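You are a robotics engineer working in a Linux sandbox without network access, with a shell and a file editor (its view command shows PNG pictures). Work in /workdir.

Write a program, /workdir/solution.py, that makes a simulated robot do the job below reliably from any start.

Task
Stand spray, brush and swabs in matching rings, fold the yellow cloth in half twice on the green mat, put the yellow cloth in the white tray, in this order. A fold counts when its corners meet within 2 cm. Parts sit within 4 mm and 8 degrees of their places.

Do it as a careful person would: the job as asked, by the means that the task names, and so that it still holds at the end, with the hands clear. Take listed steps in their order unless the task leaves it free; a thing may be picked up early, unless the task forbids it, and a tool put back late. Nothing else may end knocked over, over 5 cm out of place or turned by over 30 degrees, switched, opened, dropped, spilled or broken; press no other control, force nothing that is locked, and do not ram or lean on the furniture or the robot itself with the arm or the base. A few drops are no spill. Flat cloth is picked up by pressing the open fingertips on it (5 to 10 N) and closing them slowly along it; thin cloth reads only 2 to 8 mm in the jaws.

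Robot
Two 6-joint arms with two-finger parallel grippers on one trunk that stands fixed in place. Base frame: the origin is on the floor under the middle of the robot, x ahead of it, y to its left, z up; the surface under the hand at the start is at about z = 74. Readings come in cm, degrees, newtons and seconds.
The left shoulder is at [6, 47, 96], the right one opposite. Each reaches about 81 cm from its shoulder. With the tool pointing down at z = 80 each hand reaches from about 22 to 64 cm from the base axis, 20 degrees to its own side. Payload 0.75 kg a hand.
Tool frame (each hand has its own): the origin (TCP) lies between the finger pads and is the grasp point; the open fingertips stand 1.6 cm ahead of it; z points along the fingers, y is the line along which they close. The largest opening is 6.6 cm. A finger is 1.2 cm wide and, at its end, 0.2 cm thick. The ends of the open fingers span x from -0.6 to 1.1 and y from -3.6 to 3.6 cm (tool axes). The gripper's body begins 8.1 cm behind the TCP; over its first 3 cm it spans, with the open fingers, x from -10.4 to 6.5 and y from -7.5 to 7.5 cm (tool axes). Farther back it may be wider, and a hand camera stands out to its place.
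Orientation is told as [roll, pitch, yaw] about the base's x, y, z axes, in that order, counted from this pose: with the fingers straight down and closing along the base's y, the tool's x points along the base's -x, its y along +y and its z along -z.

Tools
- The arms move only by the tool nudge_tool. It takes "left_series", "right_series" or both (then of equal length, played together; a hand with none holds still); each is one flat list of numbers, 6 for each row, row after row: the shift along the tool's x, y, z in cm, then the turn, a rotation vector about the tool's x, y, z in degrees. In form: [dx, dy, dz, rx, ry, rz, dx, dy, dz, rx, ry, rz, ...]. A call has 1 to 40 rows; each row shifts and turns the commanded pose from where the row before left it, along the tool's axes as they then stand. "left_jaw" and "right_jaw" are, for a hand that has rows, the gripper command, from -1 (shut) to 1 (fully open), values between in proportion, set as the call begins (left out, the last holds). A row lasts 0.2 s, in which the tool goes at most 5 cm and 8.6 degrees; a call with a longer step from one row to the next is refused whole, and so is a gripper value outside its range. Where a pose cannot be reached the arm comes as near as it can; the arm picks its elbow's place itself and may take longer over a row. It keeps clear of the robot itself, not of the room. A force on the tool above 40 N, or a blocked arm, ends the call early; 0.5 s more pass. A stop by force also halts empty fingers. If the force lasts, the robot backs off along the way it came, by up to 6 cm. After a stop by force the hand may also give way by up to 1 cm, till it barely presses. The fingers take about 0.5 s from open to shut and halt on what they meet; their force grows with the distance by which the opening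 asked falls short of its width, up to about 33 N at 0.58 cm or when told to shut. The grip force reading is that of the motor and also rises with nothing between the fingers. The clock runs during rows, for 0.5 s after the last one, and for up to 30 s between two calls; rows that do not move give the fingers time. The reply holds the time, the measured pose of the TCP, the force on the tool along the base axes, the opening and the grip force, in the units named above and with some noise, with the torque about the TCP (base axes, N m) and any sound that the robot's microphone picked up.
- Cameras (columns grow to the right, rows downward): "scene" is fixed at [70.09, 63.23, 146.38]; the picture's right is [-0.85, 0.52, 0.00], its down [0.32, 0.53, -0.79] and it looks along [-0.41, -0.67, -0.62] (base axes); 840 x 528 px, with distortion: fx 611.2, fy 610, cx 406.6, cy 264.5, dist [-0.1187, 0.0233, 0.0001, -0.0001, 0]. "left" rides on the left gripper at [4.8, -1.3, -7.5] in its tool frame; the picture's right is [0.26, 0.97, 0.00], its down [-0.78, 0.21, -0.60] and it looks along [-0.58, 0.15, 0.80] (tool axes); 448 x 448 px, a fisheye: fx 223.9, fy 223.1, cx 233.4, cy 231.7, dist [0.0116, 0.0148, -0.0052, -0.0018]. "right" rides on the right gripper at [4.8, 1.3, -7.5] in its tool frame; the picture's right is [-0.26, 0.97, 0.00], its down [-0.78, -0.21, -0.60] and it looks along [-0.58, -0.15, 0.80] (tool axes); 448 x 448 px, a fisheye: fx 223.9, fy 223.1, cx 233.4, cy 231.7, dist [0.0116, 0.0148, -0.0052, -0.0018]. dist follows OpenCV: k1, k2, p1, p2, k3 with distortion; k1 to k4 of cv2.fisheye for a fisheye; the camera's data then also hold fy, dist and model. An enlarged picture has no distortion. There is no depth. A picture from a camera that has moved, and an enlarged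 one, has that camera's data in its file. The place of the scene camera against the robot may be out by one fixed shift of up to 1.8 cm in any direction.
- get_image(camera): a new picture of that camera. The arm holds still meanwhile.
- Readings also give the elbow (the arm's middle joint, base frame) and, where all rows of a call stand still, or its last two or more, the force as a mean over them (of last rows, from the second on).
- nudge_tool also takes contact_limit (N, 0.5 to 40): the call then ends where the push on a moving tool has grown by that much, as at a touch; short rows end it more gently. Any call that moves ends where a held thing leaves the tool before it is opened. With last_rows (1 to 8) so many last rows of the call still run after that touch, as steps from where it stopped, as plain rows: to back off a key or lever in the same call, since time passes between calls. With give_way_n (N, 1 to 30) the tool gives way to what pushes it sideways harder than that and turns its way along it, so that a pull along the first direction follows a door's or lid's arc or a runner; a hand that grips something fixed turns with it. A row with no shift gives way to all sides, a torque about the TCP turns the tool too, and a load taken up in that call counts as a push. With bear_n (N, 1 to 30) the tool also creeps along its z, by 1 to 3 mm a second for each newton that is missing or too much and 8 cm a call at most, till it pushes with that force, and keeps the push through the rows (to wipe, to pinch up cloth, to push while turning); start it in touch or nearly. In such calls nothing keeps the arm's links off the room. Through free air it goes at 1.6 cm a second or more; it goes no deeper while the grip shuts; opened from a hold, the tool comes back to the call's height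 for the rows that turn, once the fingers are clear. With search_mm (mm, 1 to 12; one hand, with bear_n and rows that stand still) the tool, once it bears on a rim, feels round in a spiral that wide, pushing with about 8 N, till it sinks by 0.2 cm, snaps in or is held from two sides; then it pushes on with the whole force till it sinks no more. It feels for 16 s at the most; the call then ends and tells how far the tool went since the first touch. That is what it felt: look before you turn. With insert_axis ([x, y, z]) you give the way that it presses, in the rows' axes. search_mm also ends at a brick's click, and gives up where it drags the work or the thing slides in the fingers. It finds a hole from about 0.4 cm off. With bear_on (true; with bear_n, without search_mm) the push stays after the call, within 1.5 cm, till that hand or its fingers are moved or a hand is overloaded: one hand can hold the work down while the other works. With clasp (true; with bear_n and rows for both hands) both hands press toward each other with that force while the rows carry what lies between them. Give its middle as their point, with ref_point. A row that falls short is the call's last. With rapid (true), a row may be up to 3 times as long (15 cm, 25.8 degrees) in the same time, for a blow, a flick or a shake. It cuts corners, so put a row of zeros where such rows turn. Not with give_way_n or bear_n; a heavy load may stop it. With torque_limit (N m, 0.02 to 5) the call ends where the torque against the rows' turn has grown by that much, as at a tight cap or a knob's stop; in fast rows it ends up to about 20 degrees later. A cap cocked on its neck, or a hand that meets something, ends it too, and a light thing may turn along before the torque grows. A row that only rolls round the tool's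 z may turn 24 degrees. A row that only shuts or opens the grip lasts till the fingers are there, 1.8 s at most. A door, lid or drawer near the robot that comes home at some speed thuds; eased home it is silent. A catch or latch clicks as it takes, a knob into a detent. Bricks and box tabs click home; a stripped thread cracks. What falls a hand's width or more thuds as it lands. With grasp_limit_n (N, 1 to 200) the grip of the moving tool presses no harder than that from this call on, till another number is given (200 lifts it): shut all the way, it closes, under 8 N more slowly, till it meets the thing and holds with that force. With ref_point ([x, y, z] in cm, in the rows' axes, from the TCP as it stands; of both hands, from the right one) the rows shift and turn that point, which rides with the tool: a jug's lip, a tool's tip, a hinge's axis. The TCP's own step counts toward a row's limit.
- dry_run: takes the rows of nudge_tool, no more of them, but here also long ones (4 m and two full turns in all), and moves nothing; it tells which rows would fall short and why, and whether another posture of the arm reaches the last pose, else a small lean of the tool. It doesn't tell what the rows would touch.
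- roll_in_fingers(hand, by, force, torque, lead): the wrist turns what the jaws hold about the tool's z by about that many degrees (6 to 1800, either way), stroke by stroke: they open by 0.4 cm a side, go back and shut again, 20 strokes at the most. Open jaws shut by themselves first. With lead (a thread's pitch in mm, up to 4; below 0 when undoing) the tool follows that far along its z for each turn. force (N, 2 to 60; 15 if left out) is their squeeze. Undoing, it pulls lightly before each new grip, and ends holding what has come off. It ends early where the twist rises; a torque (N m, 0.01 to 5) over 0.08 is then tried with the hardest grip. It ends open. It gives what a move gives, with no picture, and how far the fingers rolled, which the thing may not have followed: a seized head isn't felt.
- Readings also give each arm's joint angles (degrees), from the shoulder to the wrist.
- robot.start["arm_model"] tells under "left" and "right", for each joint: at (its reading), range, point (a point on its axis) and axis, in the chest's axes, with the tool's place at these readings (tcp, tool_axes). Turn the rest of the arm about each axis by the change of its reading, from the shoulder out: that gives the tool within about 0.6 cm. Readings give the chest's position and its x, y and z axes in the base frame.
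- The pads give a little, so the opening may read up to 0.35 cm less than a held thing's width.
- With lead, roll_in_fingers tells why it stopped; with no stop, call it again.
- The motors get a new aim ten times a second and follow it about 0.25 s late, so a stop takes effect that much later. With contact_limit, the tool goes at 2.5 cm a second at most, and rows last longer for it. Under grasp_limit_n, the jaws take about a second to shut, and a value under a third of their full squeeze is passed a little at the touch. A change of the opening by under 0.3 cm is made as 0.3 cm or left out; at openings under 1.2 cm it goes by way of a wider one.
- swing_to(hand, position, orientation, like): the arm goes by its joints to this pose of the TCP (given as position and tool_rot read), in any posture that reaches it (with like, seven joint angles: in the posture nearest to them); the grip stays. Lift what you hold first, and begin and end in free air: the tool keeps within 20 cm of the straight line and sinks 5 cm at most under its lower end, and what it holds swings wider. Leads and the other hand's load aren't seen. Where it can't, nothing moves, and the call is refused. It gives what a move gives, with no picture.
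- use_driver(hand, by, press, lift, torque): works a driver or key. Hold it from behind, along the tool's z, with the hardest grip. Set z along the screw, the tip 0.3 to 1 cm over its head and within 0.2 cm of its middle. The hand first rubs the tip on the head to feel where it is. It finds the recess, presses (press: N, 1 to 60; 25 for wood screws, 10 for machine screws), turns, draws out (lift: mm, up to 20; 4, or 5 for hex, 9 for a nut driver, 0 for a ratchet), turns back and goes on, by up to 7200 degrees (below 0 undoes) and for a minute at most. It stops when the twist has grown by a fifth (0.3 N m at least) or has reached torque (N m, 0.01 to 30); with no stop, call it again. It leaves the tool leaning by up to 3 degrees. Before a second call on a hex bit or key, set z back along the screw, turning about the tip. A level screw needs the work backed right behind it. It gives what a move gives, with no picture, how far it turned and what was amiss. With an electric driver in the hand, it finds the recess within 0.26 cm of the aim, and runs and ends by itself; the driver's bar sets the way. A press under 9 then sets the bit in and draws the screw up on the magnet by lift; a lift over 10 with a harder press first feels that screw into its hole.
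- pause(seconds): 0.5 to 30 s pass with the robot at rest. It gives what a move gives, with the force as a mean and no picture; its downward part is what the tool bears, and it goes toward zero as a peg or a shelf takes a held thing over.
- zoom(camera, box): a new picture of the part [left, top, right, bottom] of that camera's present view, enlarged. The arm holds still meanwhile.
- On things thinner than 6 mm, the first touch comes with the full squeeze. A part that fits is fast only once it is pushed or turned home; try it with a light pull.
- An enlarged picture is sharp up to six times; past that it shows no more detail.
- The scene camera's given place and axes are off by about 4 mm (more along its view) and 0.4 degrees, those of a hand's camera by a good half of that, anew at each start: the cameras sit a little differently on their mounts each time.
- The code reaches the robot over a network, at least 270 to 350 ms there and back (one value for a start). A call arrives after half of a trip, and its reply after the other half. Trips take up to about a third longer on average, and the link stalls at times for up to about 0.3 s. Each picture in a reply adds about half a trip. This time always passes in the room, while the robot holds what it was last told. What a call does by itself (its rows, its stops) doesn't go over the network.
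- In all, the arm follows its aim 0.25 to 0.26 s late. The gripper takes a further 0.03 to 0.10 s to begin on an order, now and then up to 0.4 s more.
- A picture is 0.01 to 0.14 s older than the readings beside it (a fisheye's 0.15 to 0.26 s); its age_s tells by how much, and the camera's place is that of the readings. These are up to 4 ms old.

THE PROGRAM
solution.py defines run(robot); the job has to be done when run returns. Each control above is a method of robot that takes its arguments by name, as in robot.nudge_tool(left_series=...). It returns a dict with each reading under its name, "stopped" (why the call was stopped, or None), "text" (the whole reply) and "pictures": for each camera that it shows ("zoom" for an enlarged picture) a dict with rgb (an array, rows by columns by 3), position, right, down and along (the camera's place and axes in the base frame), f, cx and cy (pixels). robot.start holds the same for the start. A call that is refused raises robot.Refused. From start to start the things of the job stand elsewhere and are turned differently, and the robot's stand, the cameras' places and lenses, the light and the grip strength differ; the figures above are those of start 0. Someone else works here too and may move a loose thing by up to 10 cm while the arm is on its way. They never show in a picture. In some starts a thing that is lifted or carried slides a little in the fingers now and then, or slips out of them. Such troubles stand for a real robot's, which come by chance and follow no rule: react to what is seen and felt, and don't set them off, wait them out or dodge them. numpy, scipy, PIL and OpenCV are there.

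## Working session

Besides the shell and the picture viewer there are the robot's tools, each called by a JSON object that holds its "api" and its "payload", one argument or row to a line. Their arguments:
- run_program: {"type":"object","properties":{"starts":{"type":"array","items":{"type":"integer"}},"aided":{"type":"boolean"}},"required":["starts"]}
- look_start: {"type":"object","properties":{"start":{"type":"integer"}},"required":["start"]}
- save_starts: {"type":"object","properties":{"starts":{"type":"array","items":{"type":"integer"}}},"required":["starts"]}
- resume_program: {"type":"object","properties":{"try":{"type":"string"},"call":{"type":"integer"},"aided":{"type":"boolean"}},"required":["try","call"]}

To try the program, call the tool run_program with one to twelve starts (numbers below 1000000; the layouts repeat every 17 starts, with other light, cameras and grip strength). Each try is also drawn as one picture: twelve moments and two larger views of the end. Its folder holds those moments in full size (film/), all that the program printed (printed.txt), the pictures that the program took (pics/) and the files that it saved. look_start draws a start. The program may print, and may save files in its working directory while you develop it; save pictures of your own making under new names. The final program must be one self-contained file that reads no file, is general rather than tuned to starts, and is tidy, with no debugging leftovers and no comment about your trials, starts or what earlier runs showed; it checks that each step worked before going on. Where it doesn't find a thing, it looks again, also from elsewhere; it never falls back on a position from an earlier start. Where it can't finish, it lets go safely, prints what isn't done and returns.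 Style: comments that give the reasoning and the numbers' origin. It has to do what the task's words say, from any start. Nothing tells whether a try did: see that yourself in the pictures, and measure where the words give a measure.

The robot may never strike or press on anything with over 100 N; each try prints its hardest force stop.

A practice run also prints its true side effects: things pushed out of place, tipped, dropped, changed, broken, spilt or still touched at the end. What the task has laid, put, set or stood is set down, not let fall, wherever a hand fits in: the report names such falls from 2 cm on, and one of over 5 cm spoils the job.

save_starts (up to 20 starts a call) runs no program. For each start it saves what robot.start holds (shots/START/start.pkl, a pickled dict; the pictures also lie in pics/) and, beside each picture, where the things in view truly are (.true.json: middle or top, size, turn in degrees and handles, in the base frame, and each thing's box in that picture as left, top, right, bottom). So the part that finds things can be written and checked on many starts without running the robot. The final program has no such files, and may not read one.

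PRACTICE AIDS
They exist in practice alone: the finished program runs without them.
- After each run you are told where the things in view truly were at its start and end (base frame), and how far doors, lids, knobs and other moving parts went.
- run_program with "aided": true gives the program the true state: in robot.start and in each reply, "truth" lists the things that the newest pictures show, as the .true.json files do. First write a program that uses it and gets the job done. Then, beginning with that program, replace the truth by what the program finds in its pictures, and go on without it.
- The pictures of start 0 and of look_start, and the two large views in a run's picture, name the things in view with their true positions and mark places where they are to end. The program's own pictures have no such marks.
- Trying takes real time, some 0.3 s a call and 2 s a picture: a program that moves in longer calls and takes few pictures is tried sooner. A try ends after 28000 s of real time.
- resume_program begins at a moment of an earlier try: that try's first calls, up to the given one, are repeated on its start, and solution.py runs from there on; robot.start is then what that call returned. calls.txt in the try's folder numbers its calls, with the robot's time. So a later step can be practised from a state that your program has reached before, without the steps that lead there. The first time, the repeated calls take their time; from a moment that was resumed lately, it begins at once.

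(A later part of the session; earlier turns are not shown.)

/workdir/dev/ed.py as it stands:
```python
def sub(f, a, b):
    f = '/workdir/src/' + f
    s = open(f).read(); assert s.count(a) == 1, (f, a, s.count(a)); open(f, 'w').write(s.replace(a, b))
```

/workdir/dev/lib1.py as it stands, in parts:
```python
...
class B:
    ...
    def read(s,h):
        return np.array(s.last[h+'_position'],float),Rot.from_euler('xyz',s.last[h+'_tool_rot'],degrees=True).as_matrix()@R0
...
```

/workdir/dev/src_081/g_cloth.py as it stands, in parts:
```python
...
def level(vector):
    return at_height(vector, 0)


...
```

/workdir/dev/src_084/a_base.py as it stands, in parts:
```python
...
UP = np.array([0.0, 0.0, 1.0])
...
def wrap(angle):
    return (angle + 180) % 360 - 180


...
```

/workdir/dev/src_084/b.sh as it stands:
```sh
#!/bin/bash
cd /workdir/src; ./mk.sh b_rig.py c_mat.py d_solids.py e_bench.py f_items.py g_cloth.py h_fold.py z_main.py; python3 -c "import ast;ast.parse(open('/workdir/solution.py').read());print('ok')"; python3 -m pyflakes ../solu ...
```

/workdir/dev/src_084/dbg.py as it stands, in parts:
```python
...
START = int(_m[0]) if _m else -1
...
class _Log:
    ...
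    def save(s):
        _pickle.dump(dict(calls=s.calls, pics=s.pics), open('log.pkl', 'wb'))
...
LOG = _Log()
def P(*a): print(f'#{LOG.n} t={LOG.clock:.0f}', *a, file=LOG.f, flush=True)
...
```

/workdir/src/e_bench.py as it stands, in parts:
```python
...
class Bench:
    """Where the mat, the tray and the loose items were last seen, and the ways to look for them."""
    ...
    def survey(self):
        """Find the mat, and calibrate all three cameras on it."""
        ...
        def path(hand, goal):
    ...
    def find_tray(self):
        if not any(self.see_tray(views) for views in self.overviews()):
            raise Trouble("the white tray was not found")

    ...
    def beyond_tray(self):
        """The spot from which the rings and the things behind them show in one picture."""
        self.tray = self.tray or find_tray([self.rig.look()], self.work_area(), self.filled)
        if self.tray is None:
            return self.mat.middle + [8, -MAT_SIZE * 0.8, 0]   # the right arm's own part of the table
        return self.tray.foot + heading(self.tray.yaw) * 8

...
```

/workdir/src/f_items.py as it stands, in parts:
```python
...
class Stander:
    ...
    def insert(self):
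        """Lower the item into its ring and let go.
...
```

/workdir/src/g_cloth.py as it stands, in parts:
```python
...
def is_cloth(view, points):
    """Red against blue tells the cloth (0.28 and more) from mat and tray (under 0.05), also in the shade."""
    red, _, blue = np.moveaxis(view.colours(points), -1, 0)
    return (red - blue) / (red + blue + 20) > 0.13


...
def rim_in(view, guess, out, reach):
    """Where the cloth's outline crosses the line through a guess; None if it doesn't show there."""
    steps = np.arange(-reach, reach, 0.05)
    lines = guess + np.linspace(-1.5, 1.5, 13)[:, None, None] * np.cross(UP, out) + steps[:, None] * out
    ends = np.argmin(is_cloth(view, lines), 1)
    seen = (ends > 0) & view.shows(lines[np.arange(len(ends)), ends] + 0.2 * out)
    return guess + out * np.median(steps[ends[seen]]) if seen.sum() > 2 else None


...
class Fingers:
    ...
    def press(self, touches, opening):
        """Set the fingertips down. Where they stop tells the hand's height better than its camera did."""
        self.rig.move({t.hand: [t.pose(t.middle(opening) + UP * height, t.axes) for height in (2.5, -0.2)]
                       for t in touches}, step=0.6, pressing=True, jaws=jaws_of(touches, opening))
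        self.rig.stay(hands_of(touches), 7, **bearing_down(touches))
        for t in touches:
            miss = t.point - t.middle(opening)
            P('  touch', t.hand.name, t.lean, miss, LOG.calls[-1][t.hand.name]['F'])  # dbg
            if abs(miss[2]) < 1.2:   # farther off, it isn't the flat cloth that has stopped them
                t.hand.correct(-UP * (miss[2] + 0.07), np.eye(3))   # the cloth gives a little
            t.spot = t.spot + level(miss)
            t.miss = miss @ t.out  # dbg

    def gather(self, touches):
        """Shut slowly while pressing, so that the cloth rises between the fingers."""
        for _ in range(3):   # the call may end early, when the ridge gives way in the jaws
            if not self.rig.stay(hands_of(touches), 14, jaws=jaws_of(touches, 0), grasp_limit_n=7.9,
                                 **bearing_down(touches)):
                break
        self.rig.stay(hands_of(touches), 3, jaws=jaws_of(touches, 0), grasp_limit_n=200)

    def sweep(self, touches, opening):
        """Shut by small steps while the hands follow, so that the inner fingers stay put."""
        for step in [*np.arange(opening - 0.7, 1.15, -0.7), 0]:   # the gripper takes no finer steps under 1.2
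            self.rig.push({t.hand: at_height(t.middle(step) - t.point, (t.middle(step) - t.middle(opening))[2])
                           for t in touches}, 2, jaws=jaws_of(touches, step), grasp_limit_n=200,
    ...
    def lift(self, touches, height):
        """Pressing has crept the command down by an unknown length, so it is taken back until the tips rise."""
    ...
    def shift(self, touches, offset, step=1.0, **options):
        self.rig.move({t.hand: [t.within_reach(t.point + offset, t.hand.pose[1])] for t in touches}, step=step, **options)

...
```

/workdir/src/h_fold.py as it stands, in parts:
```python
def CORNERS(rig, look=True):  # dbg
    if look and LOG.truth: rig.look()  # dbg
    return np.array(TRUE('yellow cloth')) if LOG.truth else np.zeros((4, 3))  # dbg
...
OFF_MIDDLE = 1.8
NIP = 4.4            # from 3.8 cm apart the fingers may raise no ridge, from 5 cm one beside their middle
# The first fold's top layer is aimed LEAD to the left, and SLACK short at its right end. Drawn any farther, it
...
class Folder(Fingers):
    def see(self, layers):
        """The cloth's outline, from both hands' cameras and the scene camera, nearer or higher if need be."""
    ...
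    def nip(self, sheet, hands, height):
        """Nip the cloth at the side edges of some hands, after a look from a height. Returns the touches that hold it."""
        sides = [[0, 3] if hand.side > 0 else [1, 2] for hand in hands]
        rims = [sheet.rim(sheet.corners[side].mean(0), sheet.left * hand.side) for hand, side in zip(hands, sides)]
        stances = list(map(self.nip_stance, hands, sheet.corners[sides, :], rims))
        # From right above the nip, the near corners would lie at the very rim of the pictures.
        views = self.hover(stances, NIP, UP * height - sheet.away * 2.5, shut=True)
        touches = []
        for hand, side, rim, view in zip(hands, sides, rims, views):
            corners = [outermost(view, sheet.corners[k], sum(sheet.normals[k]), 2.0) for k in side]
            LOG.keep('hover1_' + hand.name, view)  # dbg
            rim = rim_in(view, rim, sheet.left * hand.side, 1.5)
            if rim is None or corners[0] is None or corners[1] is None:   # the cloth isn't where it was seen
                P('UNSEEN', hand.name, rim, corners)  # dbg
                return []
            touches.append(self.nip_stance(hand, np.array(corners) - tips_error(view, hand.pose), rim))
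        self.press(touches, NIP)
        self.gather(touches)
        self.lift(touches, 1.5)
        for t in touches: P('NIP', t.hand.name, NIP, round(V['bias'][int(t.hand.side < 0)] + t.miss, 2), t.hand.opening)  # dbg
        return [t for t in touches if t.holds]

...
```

View /tmp/a.png

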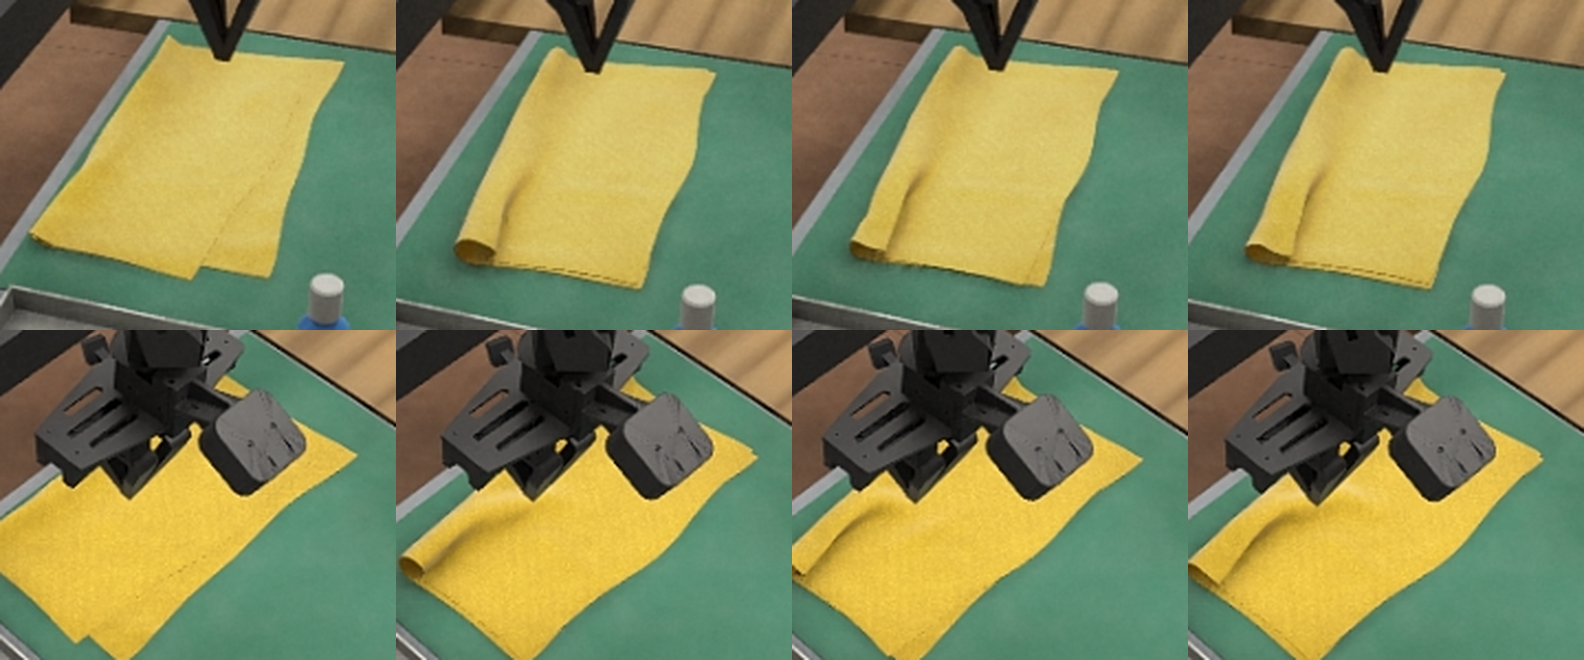

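```bash
cd /workdir/src; python3 - <<'E'
import sys; sys.path.insert(0,'../dev')
from ed import sub
sub('g_cloth.py','''    ends = np.argmin(is_cloth(view, lines), 1)
''','''    # The gloss along a crease can bleach a strip of the cloth, so gaps of up to 1.2 cm are bridged.
    ends = np.argmin(cv2.morphologyEx(is_cloth(view, lines).astype(np.uint8), cv2.MORPH_CLOSE, np.ones((1, 25))), 1)
''')
sub('g_cloth.py','''            t.spot = t.spot + level(miss)
            t.miss = miss @ t.out  # dbg
''','''            t.spot = t.spot + level(miss)

    def press_exactly(self, touches, opening):
        """The joints' friction puts a hand up to 0.5 cm beside its spot. It does so again, so a second go allows for it."""
        spots = {t: t.spot for t in touches}
        self.press(touches, opening)
        for t in touches: t.miss = t.miss1 = (t.spot - spots[t]) @ t.out  # dbg
        astray = [t for t in touches if abs((t.spot - spots[t]) @ t.out) > 0.12]
        if astray:
            self.lift(astray, 1.5)
            for t in astray:
                t.spot = 2 * spots[t] - t.spot
            self.press(astray, opening)
            for t in astray: t.miss = (t.spot - spots[t]) @ t.out; P('  again', t.hand.name, round(t.miss1, 2), round(t.miss, 2))  # dbg
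''')
sub('h_fold.py','''        self.press(touches, NIP)
        self.gather''','''        self.press_exactly(touches, NIP)
        self.gather''')
E
cat > x_nip2.py <<'E'
V = dict(bias=np.zeros(2))
def run(robot):
    global NIP
    robot = LOG.wrap(robot)
    rng = np.random.default_rng(START)
    try:
        bench = Bench(robot); bench.survey(); bench.beyond_tray()
        F = Folder(bench); rig = bench.rig
        NIP = (4.4, 4.1)[START % 2]
        V['bias'] = rng.uniform(-0.7, 0.0, 2)
        sheet, _ = F.see(1)
        touches = F.nip(sheet, list(rig.hands), 7)
        if len(touches) == 2:
            F.shift(touches, UP * 16.5, 1.5, hold=3)
            C = CORNERS(rig)
            for t, side in zip(touches, ([0, 3], [1, 2])):
                P('RES', t.hand.name, NIP, round(V['bias'][int(t.hand.side < 0)] + t.miss, 2), t.hand.opening, round(C[side[1], 2] - C[side[0], 2], 1))
    except Exception as e:
        import traceback; P('Error', traceback.format_exc()[-700:].replace('\n', ' '))
    finally:
        LOG.save()
E
./mk.sh b_rig.py c_mat.py d_solids.py e_bench.py f_items.py g_cloth.py h_fold.py x_nip2.py
```

```text
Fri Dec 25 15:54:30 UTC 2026
```

{"api": "run_program", "payload": {
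  "starts": [100168,100169,100170,100171,100172,100173,100174,100175,100176,100177,100178,100179],
  "aided": true
}}

```text
start 100168: the program ran to its end; ended at 45 s after 23 calls; force stops 0; side effects: polish cloth is still touched; picture: runs/090_start100168/film.png
truly, at the start (base frame, cm): screen spray middle [63.7, -40.5, 79.6], turned -136.0 degrees; dust brush middle [59.7, -25.6, 78.2], turned -145.0 degrees; swab tube middle [68.8, -22.5, 78.0], turned -136.0 degrees; yellow cloth middle [47.5, 6.2, 74.3], its own corners [[29.7, 21.9, 74.3], [32.0, -10.4, 74.3], [64.2, -8.8, 74.3], [62.0, 23.4, 74.3]], 100% lying open; green mat top [47.3, 3.0, 74.2], turned 90.0 degrees; white tray top [39.1, -30.0, 74.4], turned 90.0 degrees; white tray middle [41.8, -30.0, 75.7], turned -90.0 degrees; battery cell middle [46.8, -48.0, 75.5], turned -90.0 degrees; battery cell middle [42.8, -48.0, 75.5], turned 90.0 degrees; battery cell middle [50.8, -48.0, 75.5], turned -90.0 degrees; battery cell middle [38.8, -48.0, 75.5], turned 90.0 degrees; cell rest middle [44.8, -48.0, 74.5], turned -90.0 degrees; battery cell middle [54.8, -48.0, 75.5], turned 90.0 degrees; battery cell middle [34.8, -48.0, 75.5], turned -90.0 degrees; lower battery shell middle [44.8, -69.0, 74.6], turned -90.0 degrees; upper battery shell middle [56.3, -69.0, 74.7], turned -90.0 degrees
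truly, at the end (base frame, cm): screen spray middle [63.7, -40.5, 79.6], turned -136.0 degrees; dust brush middle [59.7, -25.6, 78.2], turned -145.0 degrees; swab tube middle [68.8, -22.5, 78.0], turned -136.0 degrees; yellow cloth middle [49.0, 6.1, 85.4], its own corners [[47.8, 22.6, 75.8], [50.0, -9.6, 77.1], [50.5, -10.3, 79.7], [48.3, 21.9, 78.5]], 9% lying open; green mat top [47.3, 3.0, 74.2], turned 90.0 degrees; white tray top [39.1, -30.0, 74.4], turned 90.0 degrees; white tray middle [41.8, -30.0, 75.7], turned -90.0 degrees; port board middle [48.8, 53.8, 75.6], turned -90.0 degrees; loudspeaker middle [54.7, 53.8, 75.7], turned -90.0 degrees; module rest middle [53.3, 58.0, 74.7], turned -90.0 degrees; link strip middle [59.3, 58.4, 75.6], turned -90.0 degrees; phone battery middle [48.7, 60.4, 75.7], turned -90.0 degrees; battery cell middle [50.8, -48.0, 75.5], turned -90.0 degrees; battery cell middle [46.8, -48.0, 75.5], turned -90.0 degrees; battery cell middle [54.8, -48.0, 75.5], turned 90.0 degrees; battery cell middle [42.8, -48.0, 75.5], turned 90.0 degrees

start 100169: the program ran to its end; ended at 38 s after 20 calls; force stops 0; side effects: polish cloth is still touched; picture: runs/090_start100169/film.png
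truly, at the start (base frame, cm): screen spray middle [72.9, -24.1, 79.6], turned 88.0 degrees; dust brush middle [60.4, -28.3, 78.2], turned -36.0 degrees; swab tube middle [61.7, -41.7, 78.0], turned 133.0 degrees; yellow cloth middle [48.7, -3.0, 74.3], its own corners [[29.2, 10.5, 74.3], [35.2, -21.3, 74.3], [67.0, -16.0, 74.3], [61.1, 15.8, 74.3]], 100% lying open; green mat top [47.3, -2.0, 74.2], turned 90.0 degrees; white tray top [39.1, -35.0, 74.4], turned 90.0 degrees; battery cell middle [34.8, -53.0, 75.5], turned -90.0 degrees; battery cell middle [38.8, -53.0, 75.5], turned 90.0 degrees; white tray middle [41.8, -35.0, 75.7], turned -90.0 degrees; battery cell middle [42.8, -53.0, 75.5], turned 90.0 degrees; battery cell middle [46.8, -53.0, 75.5], turned -90.0 degrees; cell rest middle [44.8, -53.0, 74.5], turned -90.0 degrees; battery cell middle [50.8, -53.0, 75.5], turned -90.0 degrees; battery cell middle [54.8, -53.0, 75.5], turned 90.0 degrees; lower battery shell middle [44.8, -74.0, 74.6], turned -90.0 degrees
truly, at the end (base frame, cm): screen spray middle [72.9, -24.1, 79.6], turned 88.0 degrees; dust brush middle [60.4, -28.3, 78.2], turned -36.0 degrees; swab tube middle [61.7, -41.7, 78.0], turned 133.0 degrees; yellow cloth middle [49.5, -2.6, 85.4], its own corners [[46.2, 13.9, 76.5], [52.1, -17.8, 76.2], [52.4, -18.5, 79.1], [46.9, 13.3, 79.4]], 7% lying open; green mat top [47.3, -2.0, 74.2], turned 90.0 degrees; white tray top [39.1, -35.0, 74.4], turned 90.0 degrees; white tray middle [41.8, -35.0, 75.7], turned -90.0 degrees; battery cell middle [50.8, -53.0, 75.5], turned -90.0 degrees; battery cell middle [46.8, -53.0, 75.5], turned -90.0 degrees; battery cell middle [42.8, -53.0, 75.5], turned 90.0 degrees; cell rest middle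 [44.8, -53.0, 74.5], turned -90.0 degrees; port board middle [48.8, 48.8, 75.6], turned -90.0 degrees; battery cell middle [38.8, -53.0, 75.5], turned 90.0 degrees; loudspeaker middle [54.7, 48.8, 75.7], turned -90.0 degrees; battery cell middle [34.8, -53.0, 75.5], turned -90.0 degrees

start 100170: the program ran to its end; ended at 43 s after 23 calls; force stops 0; side effects: polish cloth is still touched; picture: runs/090_start100170/film.png
truly, at the start (base frame, cm): screen spray middle [61.7, -24.2, 79.6], turned 8.0 degrees; dust brush middle [62.6, -29.8, 78.2], turned 40.0 degrees; swab tube middle [70.8, -25.1, 78.0], turned -26.0 degrees; yellow cloth middle [49.1, 4.6, 74.3], its own corners [[30.7, 19.5, 74.3], [34.2, -12.6, 74.3], [66.4, -9.7, 74.3], [62.9, 22.4, 74.3]], 100% lying open; green mat top [47.3, 8.0, 74.2], turned 90.0 degrees; white tray top [39.1, -25.0, 74.4], turned 90.0 degrees; white tray middle [41.8, -25.0, 75.7], turned -90.0 degrees; battery cell middle [38.8, -43.0, 75.5], turned 90.0 degrees; battery cell middle [34.8, -43.0, 75.5], turned -90.0 degrees; battery cell middle [42.8, -43.0, 75.5], turned 90.0 degrees; battery cell middle [46.8, -43.0, 75.5], turned -90.0 degrees; cell rest middle [44.8, -43.0, 74.5], turned -90.0 degrees; battery cell middle [50.8, -43.0, 75.5], turned -90.0 degrees; battery cell middle [54.8, -43.0, 75.5], turned 90.0 degrees
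truly, at the end (base frame, cm): screen spray middle [61.7, -24.2, 79.6], turned 8.0 degrees; dust brush middle [62.6, -29.8, 78.2], turned 40.0 degrees; swab tube middle [70.8, -25.1, 78.0], turned -26.0 degrees; yellow cloth middle [50.6, 4.7, 84.9], its own corners [[48.3, 21.6, 76.2], [52.4, -10.3, 75.6], [52.8, -11.1, 78.3], [49.0, 20.9, 79.2]], 8% lying open; white tray top [39.1, -25.0, 74.4], turned 90.0 degrees; white tray middle [41.8, -25.0, 75.7], turned -90.0 degrees; battery cell middle [50.8, -43.0, 75.5], turned -90.0 degrees; battery cell middle [54.8, -43.0, 75.5], turned 90.0 degrees; battery cell middle [46.8, -43.0, 75.5], turned -90.0 degrees; battery cell middle [42.8, -43.0, 75.5], turned 90.0 degrees; cell rest middle [44.8, -43.0, 74.5], turned -90.0 degrees; battery cell middle [38.8, -43.0, 75.5], turned 90.0 degrees; battery cell middle [34.8, -43.0, 75.5], turned -90.0 degrees; port board middle [48.8, 58.8, 75.6], turned -90.0 degrees; loudspeaker middle [54.7, 58.8, 75.7], turned -90.0 degrees

start 100171: the program ran to its end; ended at 42 s after 22 calls; force stops 0; side effects: polish cloth is still touched; picture: runs/090_start100171/film.png
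truly, at the start (base frame, cm): screen spray middle [67.1, -28.9, 79.6], turned -89.0 degrees; dust brush middle [61.1, -39.8, 78.2], turned 88.0 degrees; swab tube middle [60.5, -25.8, 78.0], turned -92.0 degrees; yellow cloth middle [49.2, 7.8, 74.3], its own corners [[32.6, 24.6, 74.3], [32.7, -7.7, 74.3], [65.0, -8.3, 74.3], [64.9, 24.0, 74.3]], 100% lying open; green mat top [47.3, 8.0, 74.2], turned 90.0 degrees; white tray top [39.1, -25.0, 74.4], turned 90.0 degrees; white tray middle [41.8, -25.0, 75.7], turned -90.0 degrees; battery cell middle [38.8, -43.0, 75.5], turned 90.0 degrees; battery cell middle [42.8, -43.0, 75.5], turned 90.0 degrees; battery cell middle [34.8, -43.0, 75.5], turned -90.0 degrees; battery cell middle [46.8, -43.0, 75.5], turned -90.0 degrees; cell rest middle [44.8, -43.0, 74.5], turned -90.0 degrees; battery cell middle [50.8, -43.0, 75.5], turned -90.0 degrees; battery cell middle [54.8, -43.0, 75.5], turned 90.0 degrees
truly, at the end (base frame, cm): screen spray middle [67.1, -28.9, 79.6], turned -89.0 degrees; dust brush middle [61.1, -39.8, 78.2], turned 88.0 degrees; swab tube middle [60.5, -25.8, 78.0], turned -92.0 degrees; yellow cloth middle [50.4, 8.2, 84.9], its own corners [[50.9, 25.2, 76.5], [48.5, -6.8, 75.9], [50.1, -7.9, 78.4], [51.4, 24.4, 78.8]], 9% lying open; white tray middle [41.8, -25.0, 75.7], turned -90.0 degrees; battery cell middle [50.8, -43.0, 75.5], turned -90.0 degrees; battery cell middle [46.8, -43.0, 75.5], turned -90.0 degrees; battery cell middle [54.8, -43.0, 75.5], turned 90.0 degrees; battery cell middle [42.8, -43.0, 75.5], turned 90.0 degrees; cell rest middle [44.8, -43.0, 74.5], turned -90.0 degrees; battery cell middle [38.8, -43.0, 75.5], turned 90.0 degrees

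start 100172: the program ran to its end; ended at 44 s after 23 calls; force stops 0; side effects: polish cloth is still touched; picture: runs/090_start100172/film.png
truly, at the start (base frame, cm): screen spray middle [59.1, -27.2, 79.6], turned 175.0 degrees; dust brush middle [71.4, -20.6, 78.2], turned 16.0 degrees; swab tube middle [63.7, -17.4, 78.0], turned 33.0 degrees; yellow cloth middle [46.0, 5.9, 74.3], its own corners [[28.0, 21.3, 74.3], [30.7, -10.9, 74.3], [62.9, -8.9, 74.3], [60.3, 23.3, 74.3]], 100% lying open; green mat top [47.3, 8.0, 74.2], turned 90.0 degrees; white tray top [39.1, -25.0, 74.4], turned 90.0 degrees; battery cell middle [42.8, -43.0, 75.5], turned 90.0 degrees; battery cell middle [38.8, -43.0, 75.5], turned 90.0 degrees; battery cell middle [46.8, -43.0, 75.5], turned -90.0 degrees; white tray middle [41.8, -25.0, 75.7], turned -90.0 degrees; battery cell middle [34.8, -43.0, 75.5], turned -90.0 degrees; cell rest middle [44.8, -43.0, 74.5], turned -90.0 degrees; battery cell middle [50.8, -43.0, 75.5], turned -90.0 degrees; battery cell middle [54.8, -43.0, 75.5], turned 90.0 degrees; lower battery shell middle [44.8, -64.0, 74.6], turned -90.0 degrees; upper battery shell middle [56.3, -64.0, 74.7], turned -90.0 degrees
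truly, at the end (base frame, cm): screen spray middle [59.1, -27.2, 79.6], turned 175.0 degrees; dust brush middle [71.4, -20.6, 78.2], turned 16.0 degrees; swab tube middle [63.7, -17.4, 78.0], turned 33.0 degrees; yellow cloth middle [47.4, 6.2, 85.2], its own corners [[45.3, 23.1, 76.5], [48.4, -9.1, 75.9], [48.7, -9.8, 78.7], [46.0, 22.4, 79.4]], 7% lying open; white tray top [39.1, -25.0, 74.4], turned 90.0 degrees; white tray middle [41.8, -25.0, 75.7], turned -90.0 degrees; battery cell middle [46.8, -43.0, 75.5], turned -90.0 degrees; battery cell middle [50.8, -43.0, 75.5], turned -90.0 degrees; battery cell middle [42.8, -43.0, 75.5], turned 90.0 degrees; battery cell middle [54.8, -43.0, 75.5], turned 90.0 degrees; cell rest middle [44.8, -43.0, 74.5], turned -90.0 degrees; battery cell middle [38.8, -43.0, 75.5], turned 90.0 degrees; battery cell middle [34.8, -43.0, 75.5], turned -90.0 degrees; loudspeaker middle [54.7, 58.8, 75.7], turned -90.0 degrees

start 100173: the program ran to its end; ended at 44 s after 22 calls; force stops 0; side effects: polish cloth is still touched; picture: runs/090_start100173/film.png
truly, at the start (base frame, cm): screen spray middle [60.0, -22.8, 79.6], turned 149.0 degrees; dust brush middle [60.8, -35.2, 78.2], turned -93.0 degrees; swab tube middle [68.4, -33.7, 78.0], turned -13.0 degrees; yellow cloth middle [45.0, 10.9, 74.3], its own corners [[26.7, 25.9, 74.3], [30.1, -6.2, 74.3], [62.2, -3.5, 74.3], [58.8, 28.7, 74.3]], 100% lying open; green mat top [47.3, 8.0, 74.2], turned 90.0 degrees; white tray top [39.1, -25.0, 74.4], turned 90.0 degrees; minus contact middle [35.6, -83.1, 75.5], turned -90.0 degrees; bridge contact middle [42.2, -83.1, 75.5], turned -90.0 degrees; contact rest middle [44.8, -85.5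, 74.5], turned -90.0 degrees; lower battery shell middle [44.8, -64.0, 74.6], turned -90.0 degrees; upper battery shell middle [56.3, -64.0, 74.7], turned -90.0 degrees; battery cell middle [34.8, -43.0, 75.5], turned -90.0 degrees; battery cell middle [38.8, -43.0, 75.5], turned 90.0 degrees; white tray middle [41.8, -25.0, 75.7], turned -90.0 degrees
truly, at the end (base frame, cm): screen spray middle [60.0, -22.8, 79.6], turned 149.0 degrees; dust brush middle [60.8, -35.2, 78.2], turned -93.0 degrees; swab tube middle [68.4, -33.7, 78.0], turned -13.0 degrees; yellow cloth middle [46.0, 11.8, 85.0], its own corners [[43.7, 29.6, 78.6], [46.4, -2.4, 75.0], [47.9, -4.2, 77.7], [45.2, 27.7, 79.1]], 12% lying open; green mat top [47.3, 8.0, 74.2], turned 90.0 degrees; white tray top [39.1, -25.0, 74.4], turned 90.0 degrees; white tray middle [41.8, -25.0, 75.7], turned -90.0 degrees; battery cell middle [46.8, -43.0, 75.5], turned -90.0 degrees; battery cell middle [50.8, -43.0, 75.5], turned -90.0 degrees; battery cell middle [42.8, -43.0, 75.5], turned 90.0 degrees; cell rest middle [44.8, -43.0, 74.5], turned -90.0 degrees; battery cell middle [54.8, -43.0, 75.5], turned 90.0 degrees; battery cell middle [38.8, -43.0, 75.5], turned 90.0 degrees; module rest middle [53.3, 63.0, 74.7], turned -90.0 degrees; battery cell middle [34.8, -43.0, 75.5], turned -90.0 degrees; phone battery middle [48.7, 65.4, 75.7], turned -90.0 degrees

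start 100174: the program ran to its end; ended at 36 s after 19 calls; force stops 0; side effects: polish cloth is still touched; picture: runs/090_start100174/film.png
truly, at the start (base frame, cm): screen spray middle [68.1, -14.7, 79.6], turned 152.0 degrees; dust brush middle [72.3, -28.3, 78.2], turned -13.0 degrees; swab tube middle [62.2, -30.9, 78.0], turned -96.0 degrees; yellow cloth middle [45.4, 7.4, 74.3], its own corners [[27.6, 23.0, 74.3], [29.9, -9.2, 74.3], [62.2, -7.5, 74.3], [59.8, 24.7, 74.3]], 100% lying open; green mat top [47.3, 8.0, 74.2], turned 90.0 degrees; white tray top [39.1, -25.0, 74.4], turned 90.0 degrees; white tray middle [41.8, -25.0, 75.7], turned -90.0 degrees; battery cell middle [34.8, -43.0, 75.5], turned -90.0 degrees; battery cell middle [38.8, -43.0, 75.5], turned 90.0 degrees; battery cell middle [42.8, -43.0, 75.5], turned 90.0 degrees; battery cell middle [46.8, -43.0, 75.5], turned -90.0 degrees; cell rest middle [44.8, -43.0, 74.5], turned -90.0 degrees; battery cell middle [50.8, -43.0, 75.5], turned -90.0 degrees; battery cell middle [54.8, -43.0, 75.5], turned 90.0 degrees
truly, at the end (base frame, cm): screen spray middle [68.1, -14.7, 79.6], turned 152.0 degrees; dust brush middle [72.3, -28.3, 78.2], turned -13.0 degrees; swab tube middle [62.2, -30.9, 78.0], turned -96.0 degrees; yellow cloth middle [47.1, 7.5, 85.1], its own corners [[46.1, 24.4, 76.3], [47.9, -7.8, 76.0], [48.2, -8.5, 78.7], [46.8, 23.8, 79.3]], 9% lying open; white tray top [39.1, -25.0, 74.4], turned 90.0 degrees; white tray middle [41.8, -25.0, 75.7], turned -90.0 degrees; battery cell middle [50.8, -43.0, 75.5], turned -90.0 degrees; battery cell middle [54.8, -43.0, 75.5], turned 90.0 degrees; cell rest middle [44.8, -43.0, 74.5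], turned -90.0 degrees; battery cell middle [38.8, -43.0, 75.5], turned 90.0 degrees; battery cell middle [34.8, -43.0, 75.5], turned -90.0 degrees

start 100175: the program ran to its end; ended at 37 s after 20 calls; force stops 0; side effects: polish cloth is still touched; picture: runs/090_start100175/film.png
truly, at the start (base frame, cm): screen spray middle [59.4, -21.9, 79.6], turned -11.0 degrees; dust brush middle [61.1, -36.8, 78.2], turned 155.0 degrees; swab tube middle [58.9, -27.8, 78.0], turned -26.0 degrees; yellow cloth middle [45.3, 7.2, 74.3], its own corners [[26.5, 21.6, 74.3], [31.0, -10.4, 74.3], [63.0, -6.6, 74.3], [58.5, 25.4, 74.3]], 100% lying open; green mat top [47.3, 8.0, 74.2], turned 90.0 degrees; white tray top [39.1, -25.0, 74.4], turned 90.0 degrees; battery cell middle [38.8, -43.0, 75.5], turned 90.0 degrees; battery cell middle [42.8, -43.0, 75.5], turned 90.0 degrees; battery cell middle [34.8, -43.0, 75.5], turned -90.0 degrees; white tray middle [41.8, -25.0, 75.7], turned -90.0 degrees; battery cell middle [46.8, -43.0, 75.5], turned -90.0 degrees; cell rest middle [44.8, -43.0, 74.5], turned -90.0 degrees; battery cell middle [50.8, -43.0, 75.5], turned -90.0 degrees; battery cell middle [54.8, -43.0, 75.5], turned 90.0 degrees; lower battery shell middle [44.8, -64.0, 74.6], turned -90.0 degrees; upper battery shell middle [56.3, -64.0, 74.7], turned -90.0 degrees
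truly, at the end (base frame, cm): screen spray middle [59.4, -21.9, 79.6], turned -11.0 degrees; dust brush middle [61.1, -36.8, 78.2], turned 155.0 degrees; swab tube middle [58.9, -27.8, 78.0], turned -26.0 degrees; yellow cloth middle [46.6, 7.5, 85.6], its own corners [[44.0, 24.1, 76.5], [48.6, -7.8, 76.8], [49.0, -8.6, 79.6], [44.6, 23.4, 79.3]], 8% lying open; green mat top [47.3, 8.0, 74.2], turned 90.0 degrees; white tray top [39.1, -25.0, 74.4], turned 90.0 degrees; white tray middle [41.8, -25.0, 75.7], turned -90.0 degrees; battery cell middle [46.8, -43.0, 75.5], turned -90.0 degrees; battery cell middle [50.8, -43.0, 75.5], turned -90.0 degrees; battery cell middle [42.8, -43.0, 75.5], turned 90.0 degrees; battery cell middle [54.8, -43.0, 75.5], turned 90.0 degrees; cell rest middle [44.8, -43.0, 74.5], turned -90.0 degrees; battery cell middle [38.8, -43.0, 75.5], turned 90.0 degrees; port board middle [48.8, 58.8, 75.6], turned -90.0 degrees; battery cell middle [34.8, -43.0, 75.5], turned -90.0 degrees; loudspeaker middle [54.7, 58.8, 75.7], turned -90.0 degrees

start 100176: the program ran to its end; ended at 40 s after 21 calls; force stops 0; side effects: polish cloth is still touched; picture: runs/090_start100176/film.png
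truly, at the start (base frame, cm): screen spray middle [67.5, -30.7, 79.6], turned 66.0 degrees; dust brush middle [62.2, -31.6, 78.2], turned 88.0 degrees; swab tube middle [62.9, -17.7, 78.0], turned 175.0 degrees; yellow cloth middle [49.0, 7.6, 74.3], its own corners [[30.0, 21.7, 74.3], [34.9, -10.2, 74.3], [66.9, -6.0, 74.3], [62.0, 26.0, 74.3]], 100% lying open; green mat top [47.3, 8.0, 74.2], turned 90.0 degrees; white tray top [39.1, -25.0, 74.4], turned 90.0 degrees; minus contact middle [35.6, -83.1, 75.5], turned -90.0 degrees; bridge contact middle [42.2, -83.1, 75.5], turned -90.0 degrees; contact rest middle [44.8, -85.5, 74.5], turned -90.0 degrees; lower battery shell middle [44.8, -64.0, 74.6], turned -90.0 degrees; white tray middle [41.8, -25.0, 75.7], turned -90.0 degrees; upper battery shell middle [56.3, -64.0, 74.7], turned -90.0 degrees; battery cell middle [34.8, -43.0, 75.5], turned -90.0 degrees; battery cell middle [38.8, -43.0, 75.5], turned 90.0 degrees
truly, at the end (base frame, cm): screen spray middle [67.5, -30.7, 79.6], turned 66.0 degrees; dust brush middle [62.2, -31.6, 78.2], turned 88.0 degrees; swab tube middle [62.9, -17.7, 78.0], turned 175.0 degrees; yellow cloth middle [48.8, 7.9, 74.4], its own corners [[31.4, 22.5, 74.3], [34.9, -9.6, 74.3], [66.6, -5.3, 74.3], [59.7, 26.3, 74.3]], 97% lying open; white tray top [39.1, -25.0, 74.4], turned 90.0 degrees; white tray middle [41.8, -25.0, 75.7], turned -90.0 degrees; battery cell middle [50.8, -43.0, 75.5], turned -90.0 degrees; battery cell middle [54.8, -43.0, 75.5], turned 90.0 degrees; battery cell middle [46.8, -43.0, 75.5], turned -90.0 degrees; cell rest middle [44.8, -43.0, 74.5], turned -90.0 degrees; battery cell middle [42.8, -43.0, 75.5], turned 90.0 degrees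; battery cell middle [38.8, -43.0, 75.5], turned 90.0 degrees; loudspeaker middle [54.7, 58.8, 75.7], turned -90.0 degrees; battery cell middle [34.8, -43.0, 75.5], turned -90.0 degrees; module rest middle [53.3, 63.0, 74.7], turned -90.0 degrees; link strip middle [59.3, 63.4, 75.6], turned -90.0 degrees

start 100177: the program ran to its end; ended at 9 s after 9 calls; force stops 0; side effects: none; picture: runs/090_start100177/film.png
truly, at the start (base frame, cm): screen spray middle [66.5, -18.6, 79.6], turned 165.0 degrees; dust brush middle [65.7, -30.4, 78.2], turned -76.0 degrees; swab tube middle [60.9, -41.2, 78.0], turned 7.0 degrees; yellow cloth middle [45.7, 5.7, 74.3], its own corners [[27.6, 21.0, 74.3], [30.5, -11.2, 74.3], [62.7, -9.0, 74.3], [59.8, 23.2, 74.3]], 100% lying open; green mat top [47.3, 8.0, 74.2], turned 90.0 degrees; white tray top [39.1, -25.0, 74.4], turned 90.0 degrees; white tray middle [41.8, -25.0, 75.7], turned -90.0 degrees; battery cell middle [34.8, -43.0, 75.5], turned -90.0 degrees; battery cell middle [38.8, -43.0, 75.5], turned 90.0 degrees; battery cell middle [42.8, -43.0, 75.5], turned 90.0 degrees; battery cell middle [46.8, -43.0, 75.5], turned -90.0 degrees; cell rest middle [44.8, -43.0, 74.5], turned -90.0 degrees; battery cell middle [50.8, -43.0, 75.5], turned -90.0 degrees; battery cell middle [54.8, -43.0, 75.5], turned 90.0 degrees
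truly, at the end (base frame, cm): screen spray middle [66.5, -18.6, 79.6], turned 165.0 degrees; dust brush middle [65.7, -30.4, 78.2], turned -76.0 degrees; swab tube middle [60.9, -41.2, 78.0], turned 7.0 degrees; yellow cloth middle [45.7, 5.7, 74.3], its own corners [[27.6, 21.0, 74.3], [30.5, -11.2, 74.3], [62.7, -9.0, 74.3], [59.8, 23.2, 74.3]], 100% lying open; green mat top [47.3, 8.0, 74.2], turned 90.0 degrees; white tray top [39.1, -25.0, 74.4], turned 90.0 degrees; white tray middle [41.8, -25.0, 75.7], turned -90.0 degrees; battery cell middle [34.8, -43.0, 75.5], turned -90.0 degrees; battery cell middle [38.8, -43.0, 75.5], turned 90.0 degrees; battery cell middle [42.8, -43.0, 75.5], turned 90.0 degrees; battery cell middle [46.8, -43.0, 75.5], turned -90.0 degrees; cell rest middle [44.8, -43.0, 74.5], turned -90.0 degrees; port board middle [48.8, 58.8, 75.6], turned -90.0 degrees; battery cell middle [50.8, -43.0, 75.5], turned -90.0 degrees; battery cell middle [54.8, -43.0, 75.5], turned 90.0 degrees

start 100178: the program ran to its end; ended at 38 s after 19 calls; force stops 0; side effects: polish cloth is still touched; picture: runs/090_start100178/film.png
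truly, at the start (base frame, cm): screen spray middle [63.2, -22.1, 79.6], turned 116.0 degrees; dust brush middle [67.5, -30.3, 78.2], turned -115.0 degrees; swab tube middle [58.9, -28.6, 78.0], turned 77.0 degrees; yellow cloth middle [46.5, 6.3, 74.3], its own corners [[28.2, 21.4, 74.3], [31.5, -10.8, 74.3], [63.7, -8.1, 74.3], [60.4, 24.0, 74.3]], 100% lying open; green mat top [47.3, 8.0, 74.2], turned 90.0 degrees; white tray top [39.1, -25.0, 74.4], turned 90.0 degrees; minus contact middle [35.6, -83.1, 75.5], turned -90.0 degrees; bridge contact middle [42.2, -83.1, 75.5], turned -90.0 degrees; contact rest middle [44.8, -85.5, 74.5], turned -90.0 degrees; lower battery shell middle [44.8, -64.0, 74.6], turned -90.0 degrees; white tray middle [41.8, -25.0, 75.7], turned -90.0 degrees; upper battery shell middle [56.3, -64.0, 74.7], turned -90.0 degrees
truly, at the end (base frame, cm): screen spray middle [63.2, -22.1, 79.6], turned 116.0 degrees; dust brush middle [67.5, -30.3, 78.2], turned -115.0 degrees; swab tube middle [58.9, -28.6, 78.0], turned 77.0 degrees; yellow cloth middle [47.9, 6.8, 84.6], its own corners [[46.6, 23.7, 75.9], [48.4, -8.4, 75.6], [49.7, -9.3, 78.4], [47.2, 22.9, 78.8]], 10% lying open; white tray top [39.1, -25.0, 74.4], turned 90.0 degrees; white tray middle [41.8, -25.0, 75.7], turned -90.0 degrees; battery cell middle [50.8, -43.0, 75.5], turned -90.0 degrees; battery cell middle [46.8, -43.0, 75.5], turned -90.0 degrees; battery cell middle [54.8, -43.0, 75.5], turned 90.0 degrees; battery cell middle [42.8, -43.0, 75.5], turned 90.0 degrees; cell rest middle [44.8, -43.0, 74.5], turned -90.0 degrees; battery cell middle [38.8, -43.0, 75.5], turned 90.0 degrees; battery cell middle [34.8, -43.0, 75.5], turned -90.0 degrees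; port board middle [48.8, 58.8, 75.6], turned -90.0 degrees; loudspeaker middle [54.7, 58.8, 75.7], turned -90.0 degrees

start 100179: the program ran to its end; ended at 38 s after 20 calls; force stops 0; side effects: polish cloth is still touched; picture: runs/090_start100179/film.png
truly, at the start (base frame, cm): screen spray middle [65.6, -42.1, 79.6], turned 99.0 degrees; dust brush middle [62.4, -29.7, 78.2], turned -149.0 degrees; swab tube middle [59.4, -42.3, 78.0], turned 51.0 degrees; yellow cloth middle [46.4, 0.3, 74.3], its own corners [[29.2, 16.6, 74.3], [30.3, -15.7, 74.3], [62.6, -15.3, 74.3], [61.5, 17.0, 74.3]], 100% lying open; green mat top [47.3, -2.0, 74.2], turned 90.0 degrees; white tray top [39.1, -35.0, 74.4], turned 90.0 degrees; white tray middle [41.8, -35.0, 75.7], turned -90.0 degrees; battery cell middle [34.8, -53.0, 75.5], turned -90.0 degrees; battery cell middle [38.8, -53.0, 75.5], turned 90.0 degrees; battery cell middle [42.8, -53.0, 75.5], turned 90.0 degrees; battery cell middle [46.8, -53.0, 75.5], turned -90.0 degrees; cell rest middle [44.8, -53.0, 74.5], turned -90.0 degrees; battery cell middle [50.8, -53.0, 75.5], turned -90.0 degrees; battery cell middle [54.8, -53.0, 75.5], turned 90.0 degrees
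truly, at the end (base frame, cm): screen spray middle [65.6, -42.1, 79.6], turned 99.0 degrees; dust brush middle [62.4, -29.7, 78.2], turned -149.0 degrees; swab tube middle [59.4, -42.3, 78.0], turned 51.0 degrees; yellow cloth middle [47.6, 0.4, 85.3], its own corners [[47.7, 17.4, 76.7], [48.4, -14.8, 76.2], [48.7, -15.7, 79.0], [48.4, 16.5, 79.5]], 9% lying open; green mat top [47.3, -2.0, 74.2], turned 90.0 degrees; white tray top [39.1, -35.0, 74.4], turned 90.0 degrees; white tray middle [41.8, -35.0, 75.7], turned -90.0 degrees; battery cell middle [46.8, -53.0, 75.5], turned -90.0 degrees; battery cell middle [50.8, -53.0, 75.5], turned -90.0 degrees; battery cell middle [42.8, -53.0, 75.5], turned 90.0 degrees; battery cell middle [54.8, -53.0, 75.5], turned 90.0 degrees; cell rest middle [44.8, -53.0, 74.5], turned -90.0 degrees; module rest middle [53.3, 53.0, 74.7], turned -90.0 degrees; battery cell middle [38.8, -53.0, 75.5], turned 90.0 degrees; battery cell middle [34.8, -53.0, 75.5], turned -90.0 degrees
```

```bash
cd /workdir; grep -h -E " (RES|Error|UNSEEN)| NIP .* 0.0$" runs/090_start*/out.txt | cut -d' ' -f3- | sort -k3,3 -k4,4n; grep -h " again" runs/090_start*/out.txt | cut -d' ' -f6- | tr '\n' ';'
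```

```text
Error le "solution.py", line 1914, in nip     stances = list(map(self.nip_stance, hands, sheet.corners[sides, :], rims))   File "solution.py", line 1904, in nip_stance     room = clearance(t.pose(t.middle(NIP), t.axes), NIP, self.bench.obstacles())                                                          ~~~~~~~~~~~~~~~~~~~~^^   File "solution.py", line 1146, in obstacles     return np.concatenate(self.solids(but))                           ~~~~~~~~~~~^^^^^   File "solution.py", line 1143, in solids     return self.tray.solids() + [item.surface(*place) for item, place in self.places.items() if item is not but]            ^^^^^^^^^^^^^^^^ AttributeError: 'NoneType' object has no attribute 'solids' 
RES right 4.1 -0.85 0.24 2.5
RES left 4.1 -0.61 0.27 2.8
RES right 4.1 -0.53 0.22 2.7
RES left 4.1 -0.38 0.26 2.8
RES right 4.1 -0.16 0.23 2.7
RES right 4.1 -0.15 0.26 2.8
RES left 4.1 -0.14 0.25 2.8
RES right 4.1 -0.13 0.26 2.9
RES left 4.1 0.0 0.19 2.3
RES left 4.1 0.12 0.19 0.4
NIP right 4.4 -1.66 0.0
RES left 4.4 -0.61 0.27 2.9
RES right 4.4 -0.5 0.22 2.8
RES left 4.4 -0.43 0.26 2.7
RES right 4.4 -0.41 0.26 2.5
RES left 4.4 -0.31 0.22 2.9
RES right 4.4 -0.21 0.23 2.8
RES left 4.4 -0.19 0.29 2.9
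RES left 4.4 -0.16 0.22 2.9
RES right 4.4 -0.07 0.27 2.7
RES right 4.4 0.4 0.25 2.7
left -0.14 0.09;right -0.16 0.64;right 0.24 -0.25;right -0.39 0.3;left -0.28 0.31;right 0.28 -0.46;right 0.84 -1.6;
```

```bash
cd /workdir/src; python3 - <<'E'
import sys,re; sys.path.insert(0,'../dev')
from ed import sub
s=open('g_cloth.py').read()
a=s.index('\n    def press_exactly'); b=s.index('\n    def gather')
s=s[:a]+'            t.miss = miss @ t.out  # dbg\n'+s[b:]
open('g_cloth.py','w').write(s)
sub('h_fold.py','self.press_exactly(touches, NIP)','self.press(touches, NIP)')
sub('x_nip2.py',"NIP = (4.4, 4.1)[START % 2]","NIP = 4.4")
sub('x_nip2.py',"uniform(-0.7, 0.0, 2)","uniform(-1.05, -0.5, 2)")
sub('x_nip2.py',"bench.beyond_tray()","bench.beyond_tray(); bench.tray or bench.find_tray()")
E
sed -n '/def press/,/def gather/p' g_cloth.py; ./mk.sh b_rig.py c_mat.py d_solids.py e_bench.py f_items.py g_cloth.py h_fold.py x_nip2.py
```

```text
    def press(self, touches, opening):
        """Set the fingertips down. Where they stop tells the hand's height better than its camera did."""
        self.rig.move({t.hand: [t.pose(t.middle(opening) + UP * height, t.axes) for height in (2.5, -0.2)]
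                       for t in touches}, step=0.6, pressing=True, jaws=jaws_of(touches, opening))
        self.rig.stay(hands_of(touches), 7, **bearing_down(touches))
        for t in touches:
            miss = t.point - t.middle(opening)
            P('  touch', t.hand.name, t.lean, miss, LOG.calls[-1][t.hand.name]['F'])  # dbg
            if abs(miss[2]) < 1.2:   # farther off, it isn't the flat cloth that has stopped them
                t.hand.correct(-UP * (miss[2] + 0.07), np.eye(3))   # the cloth gives a little
            t.spot = t.spot + level(miss)
            t.miss = miss @ t.out  # dbg

    def gather(self, touches):
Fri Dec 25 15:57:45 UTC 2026
```

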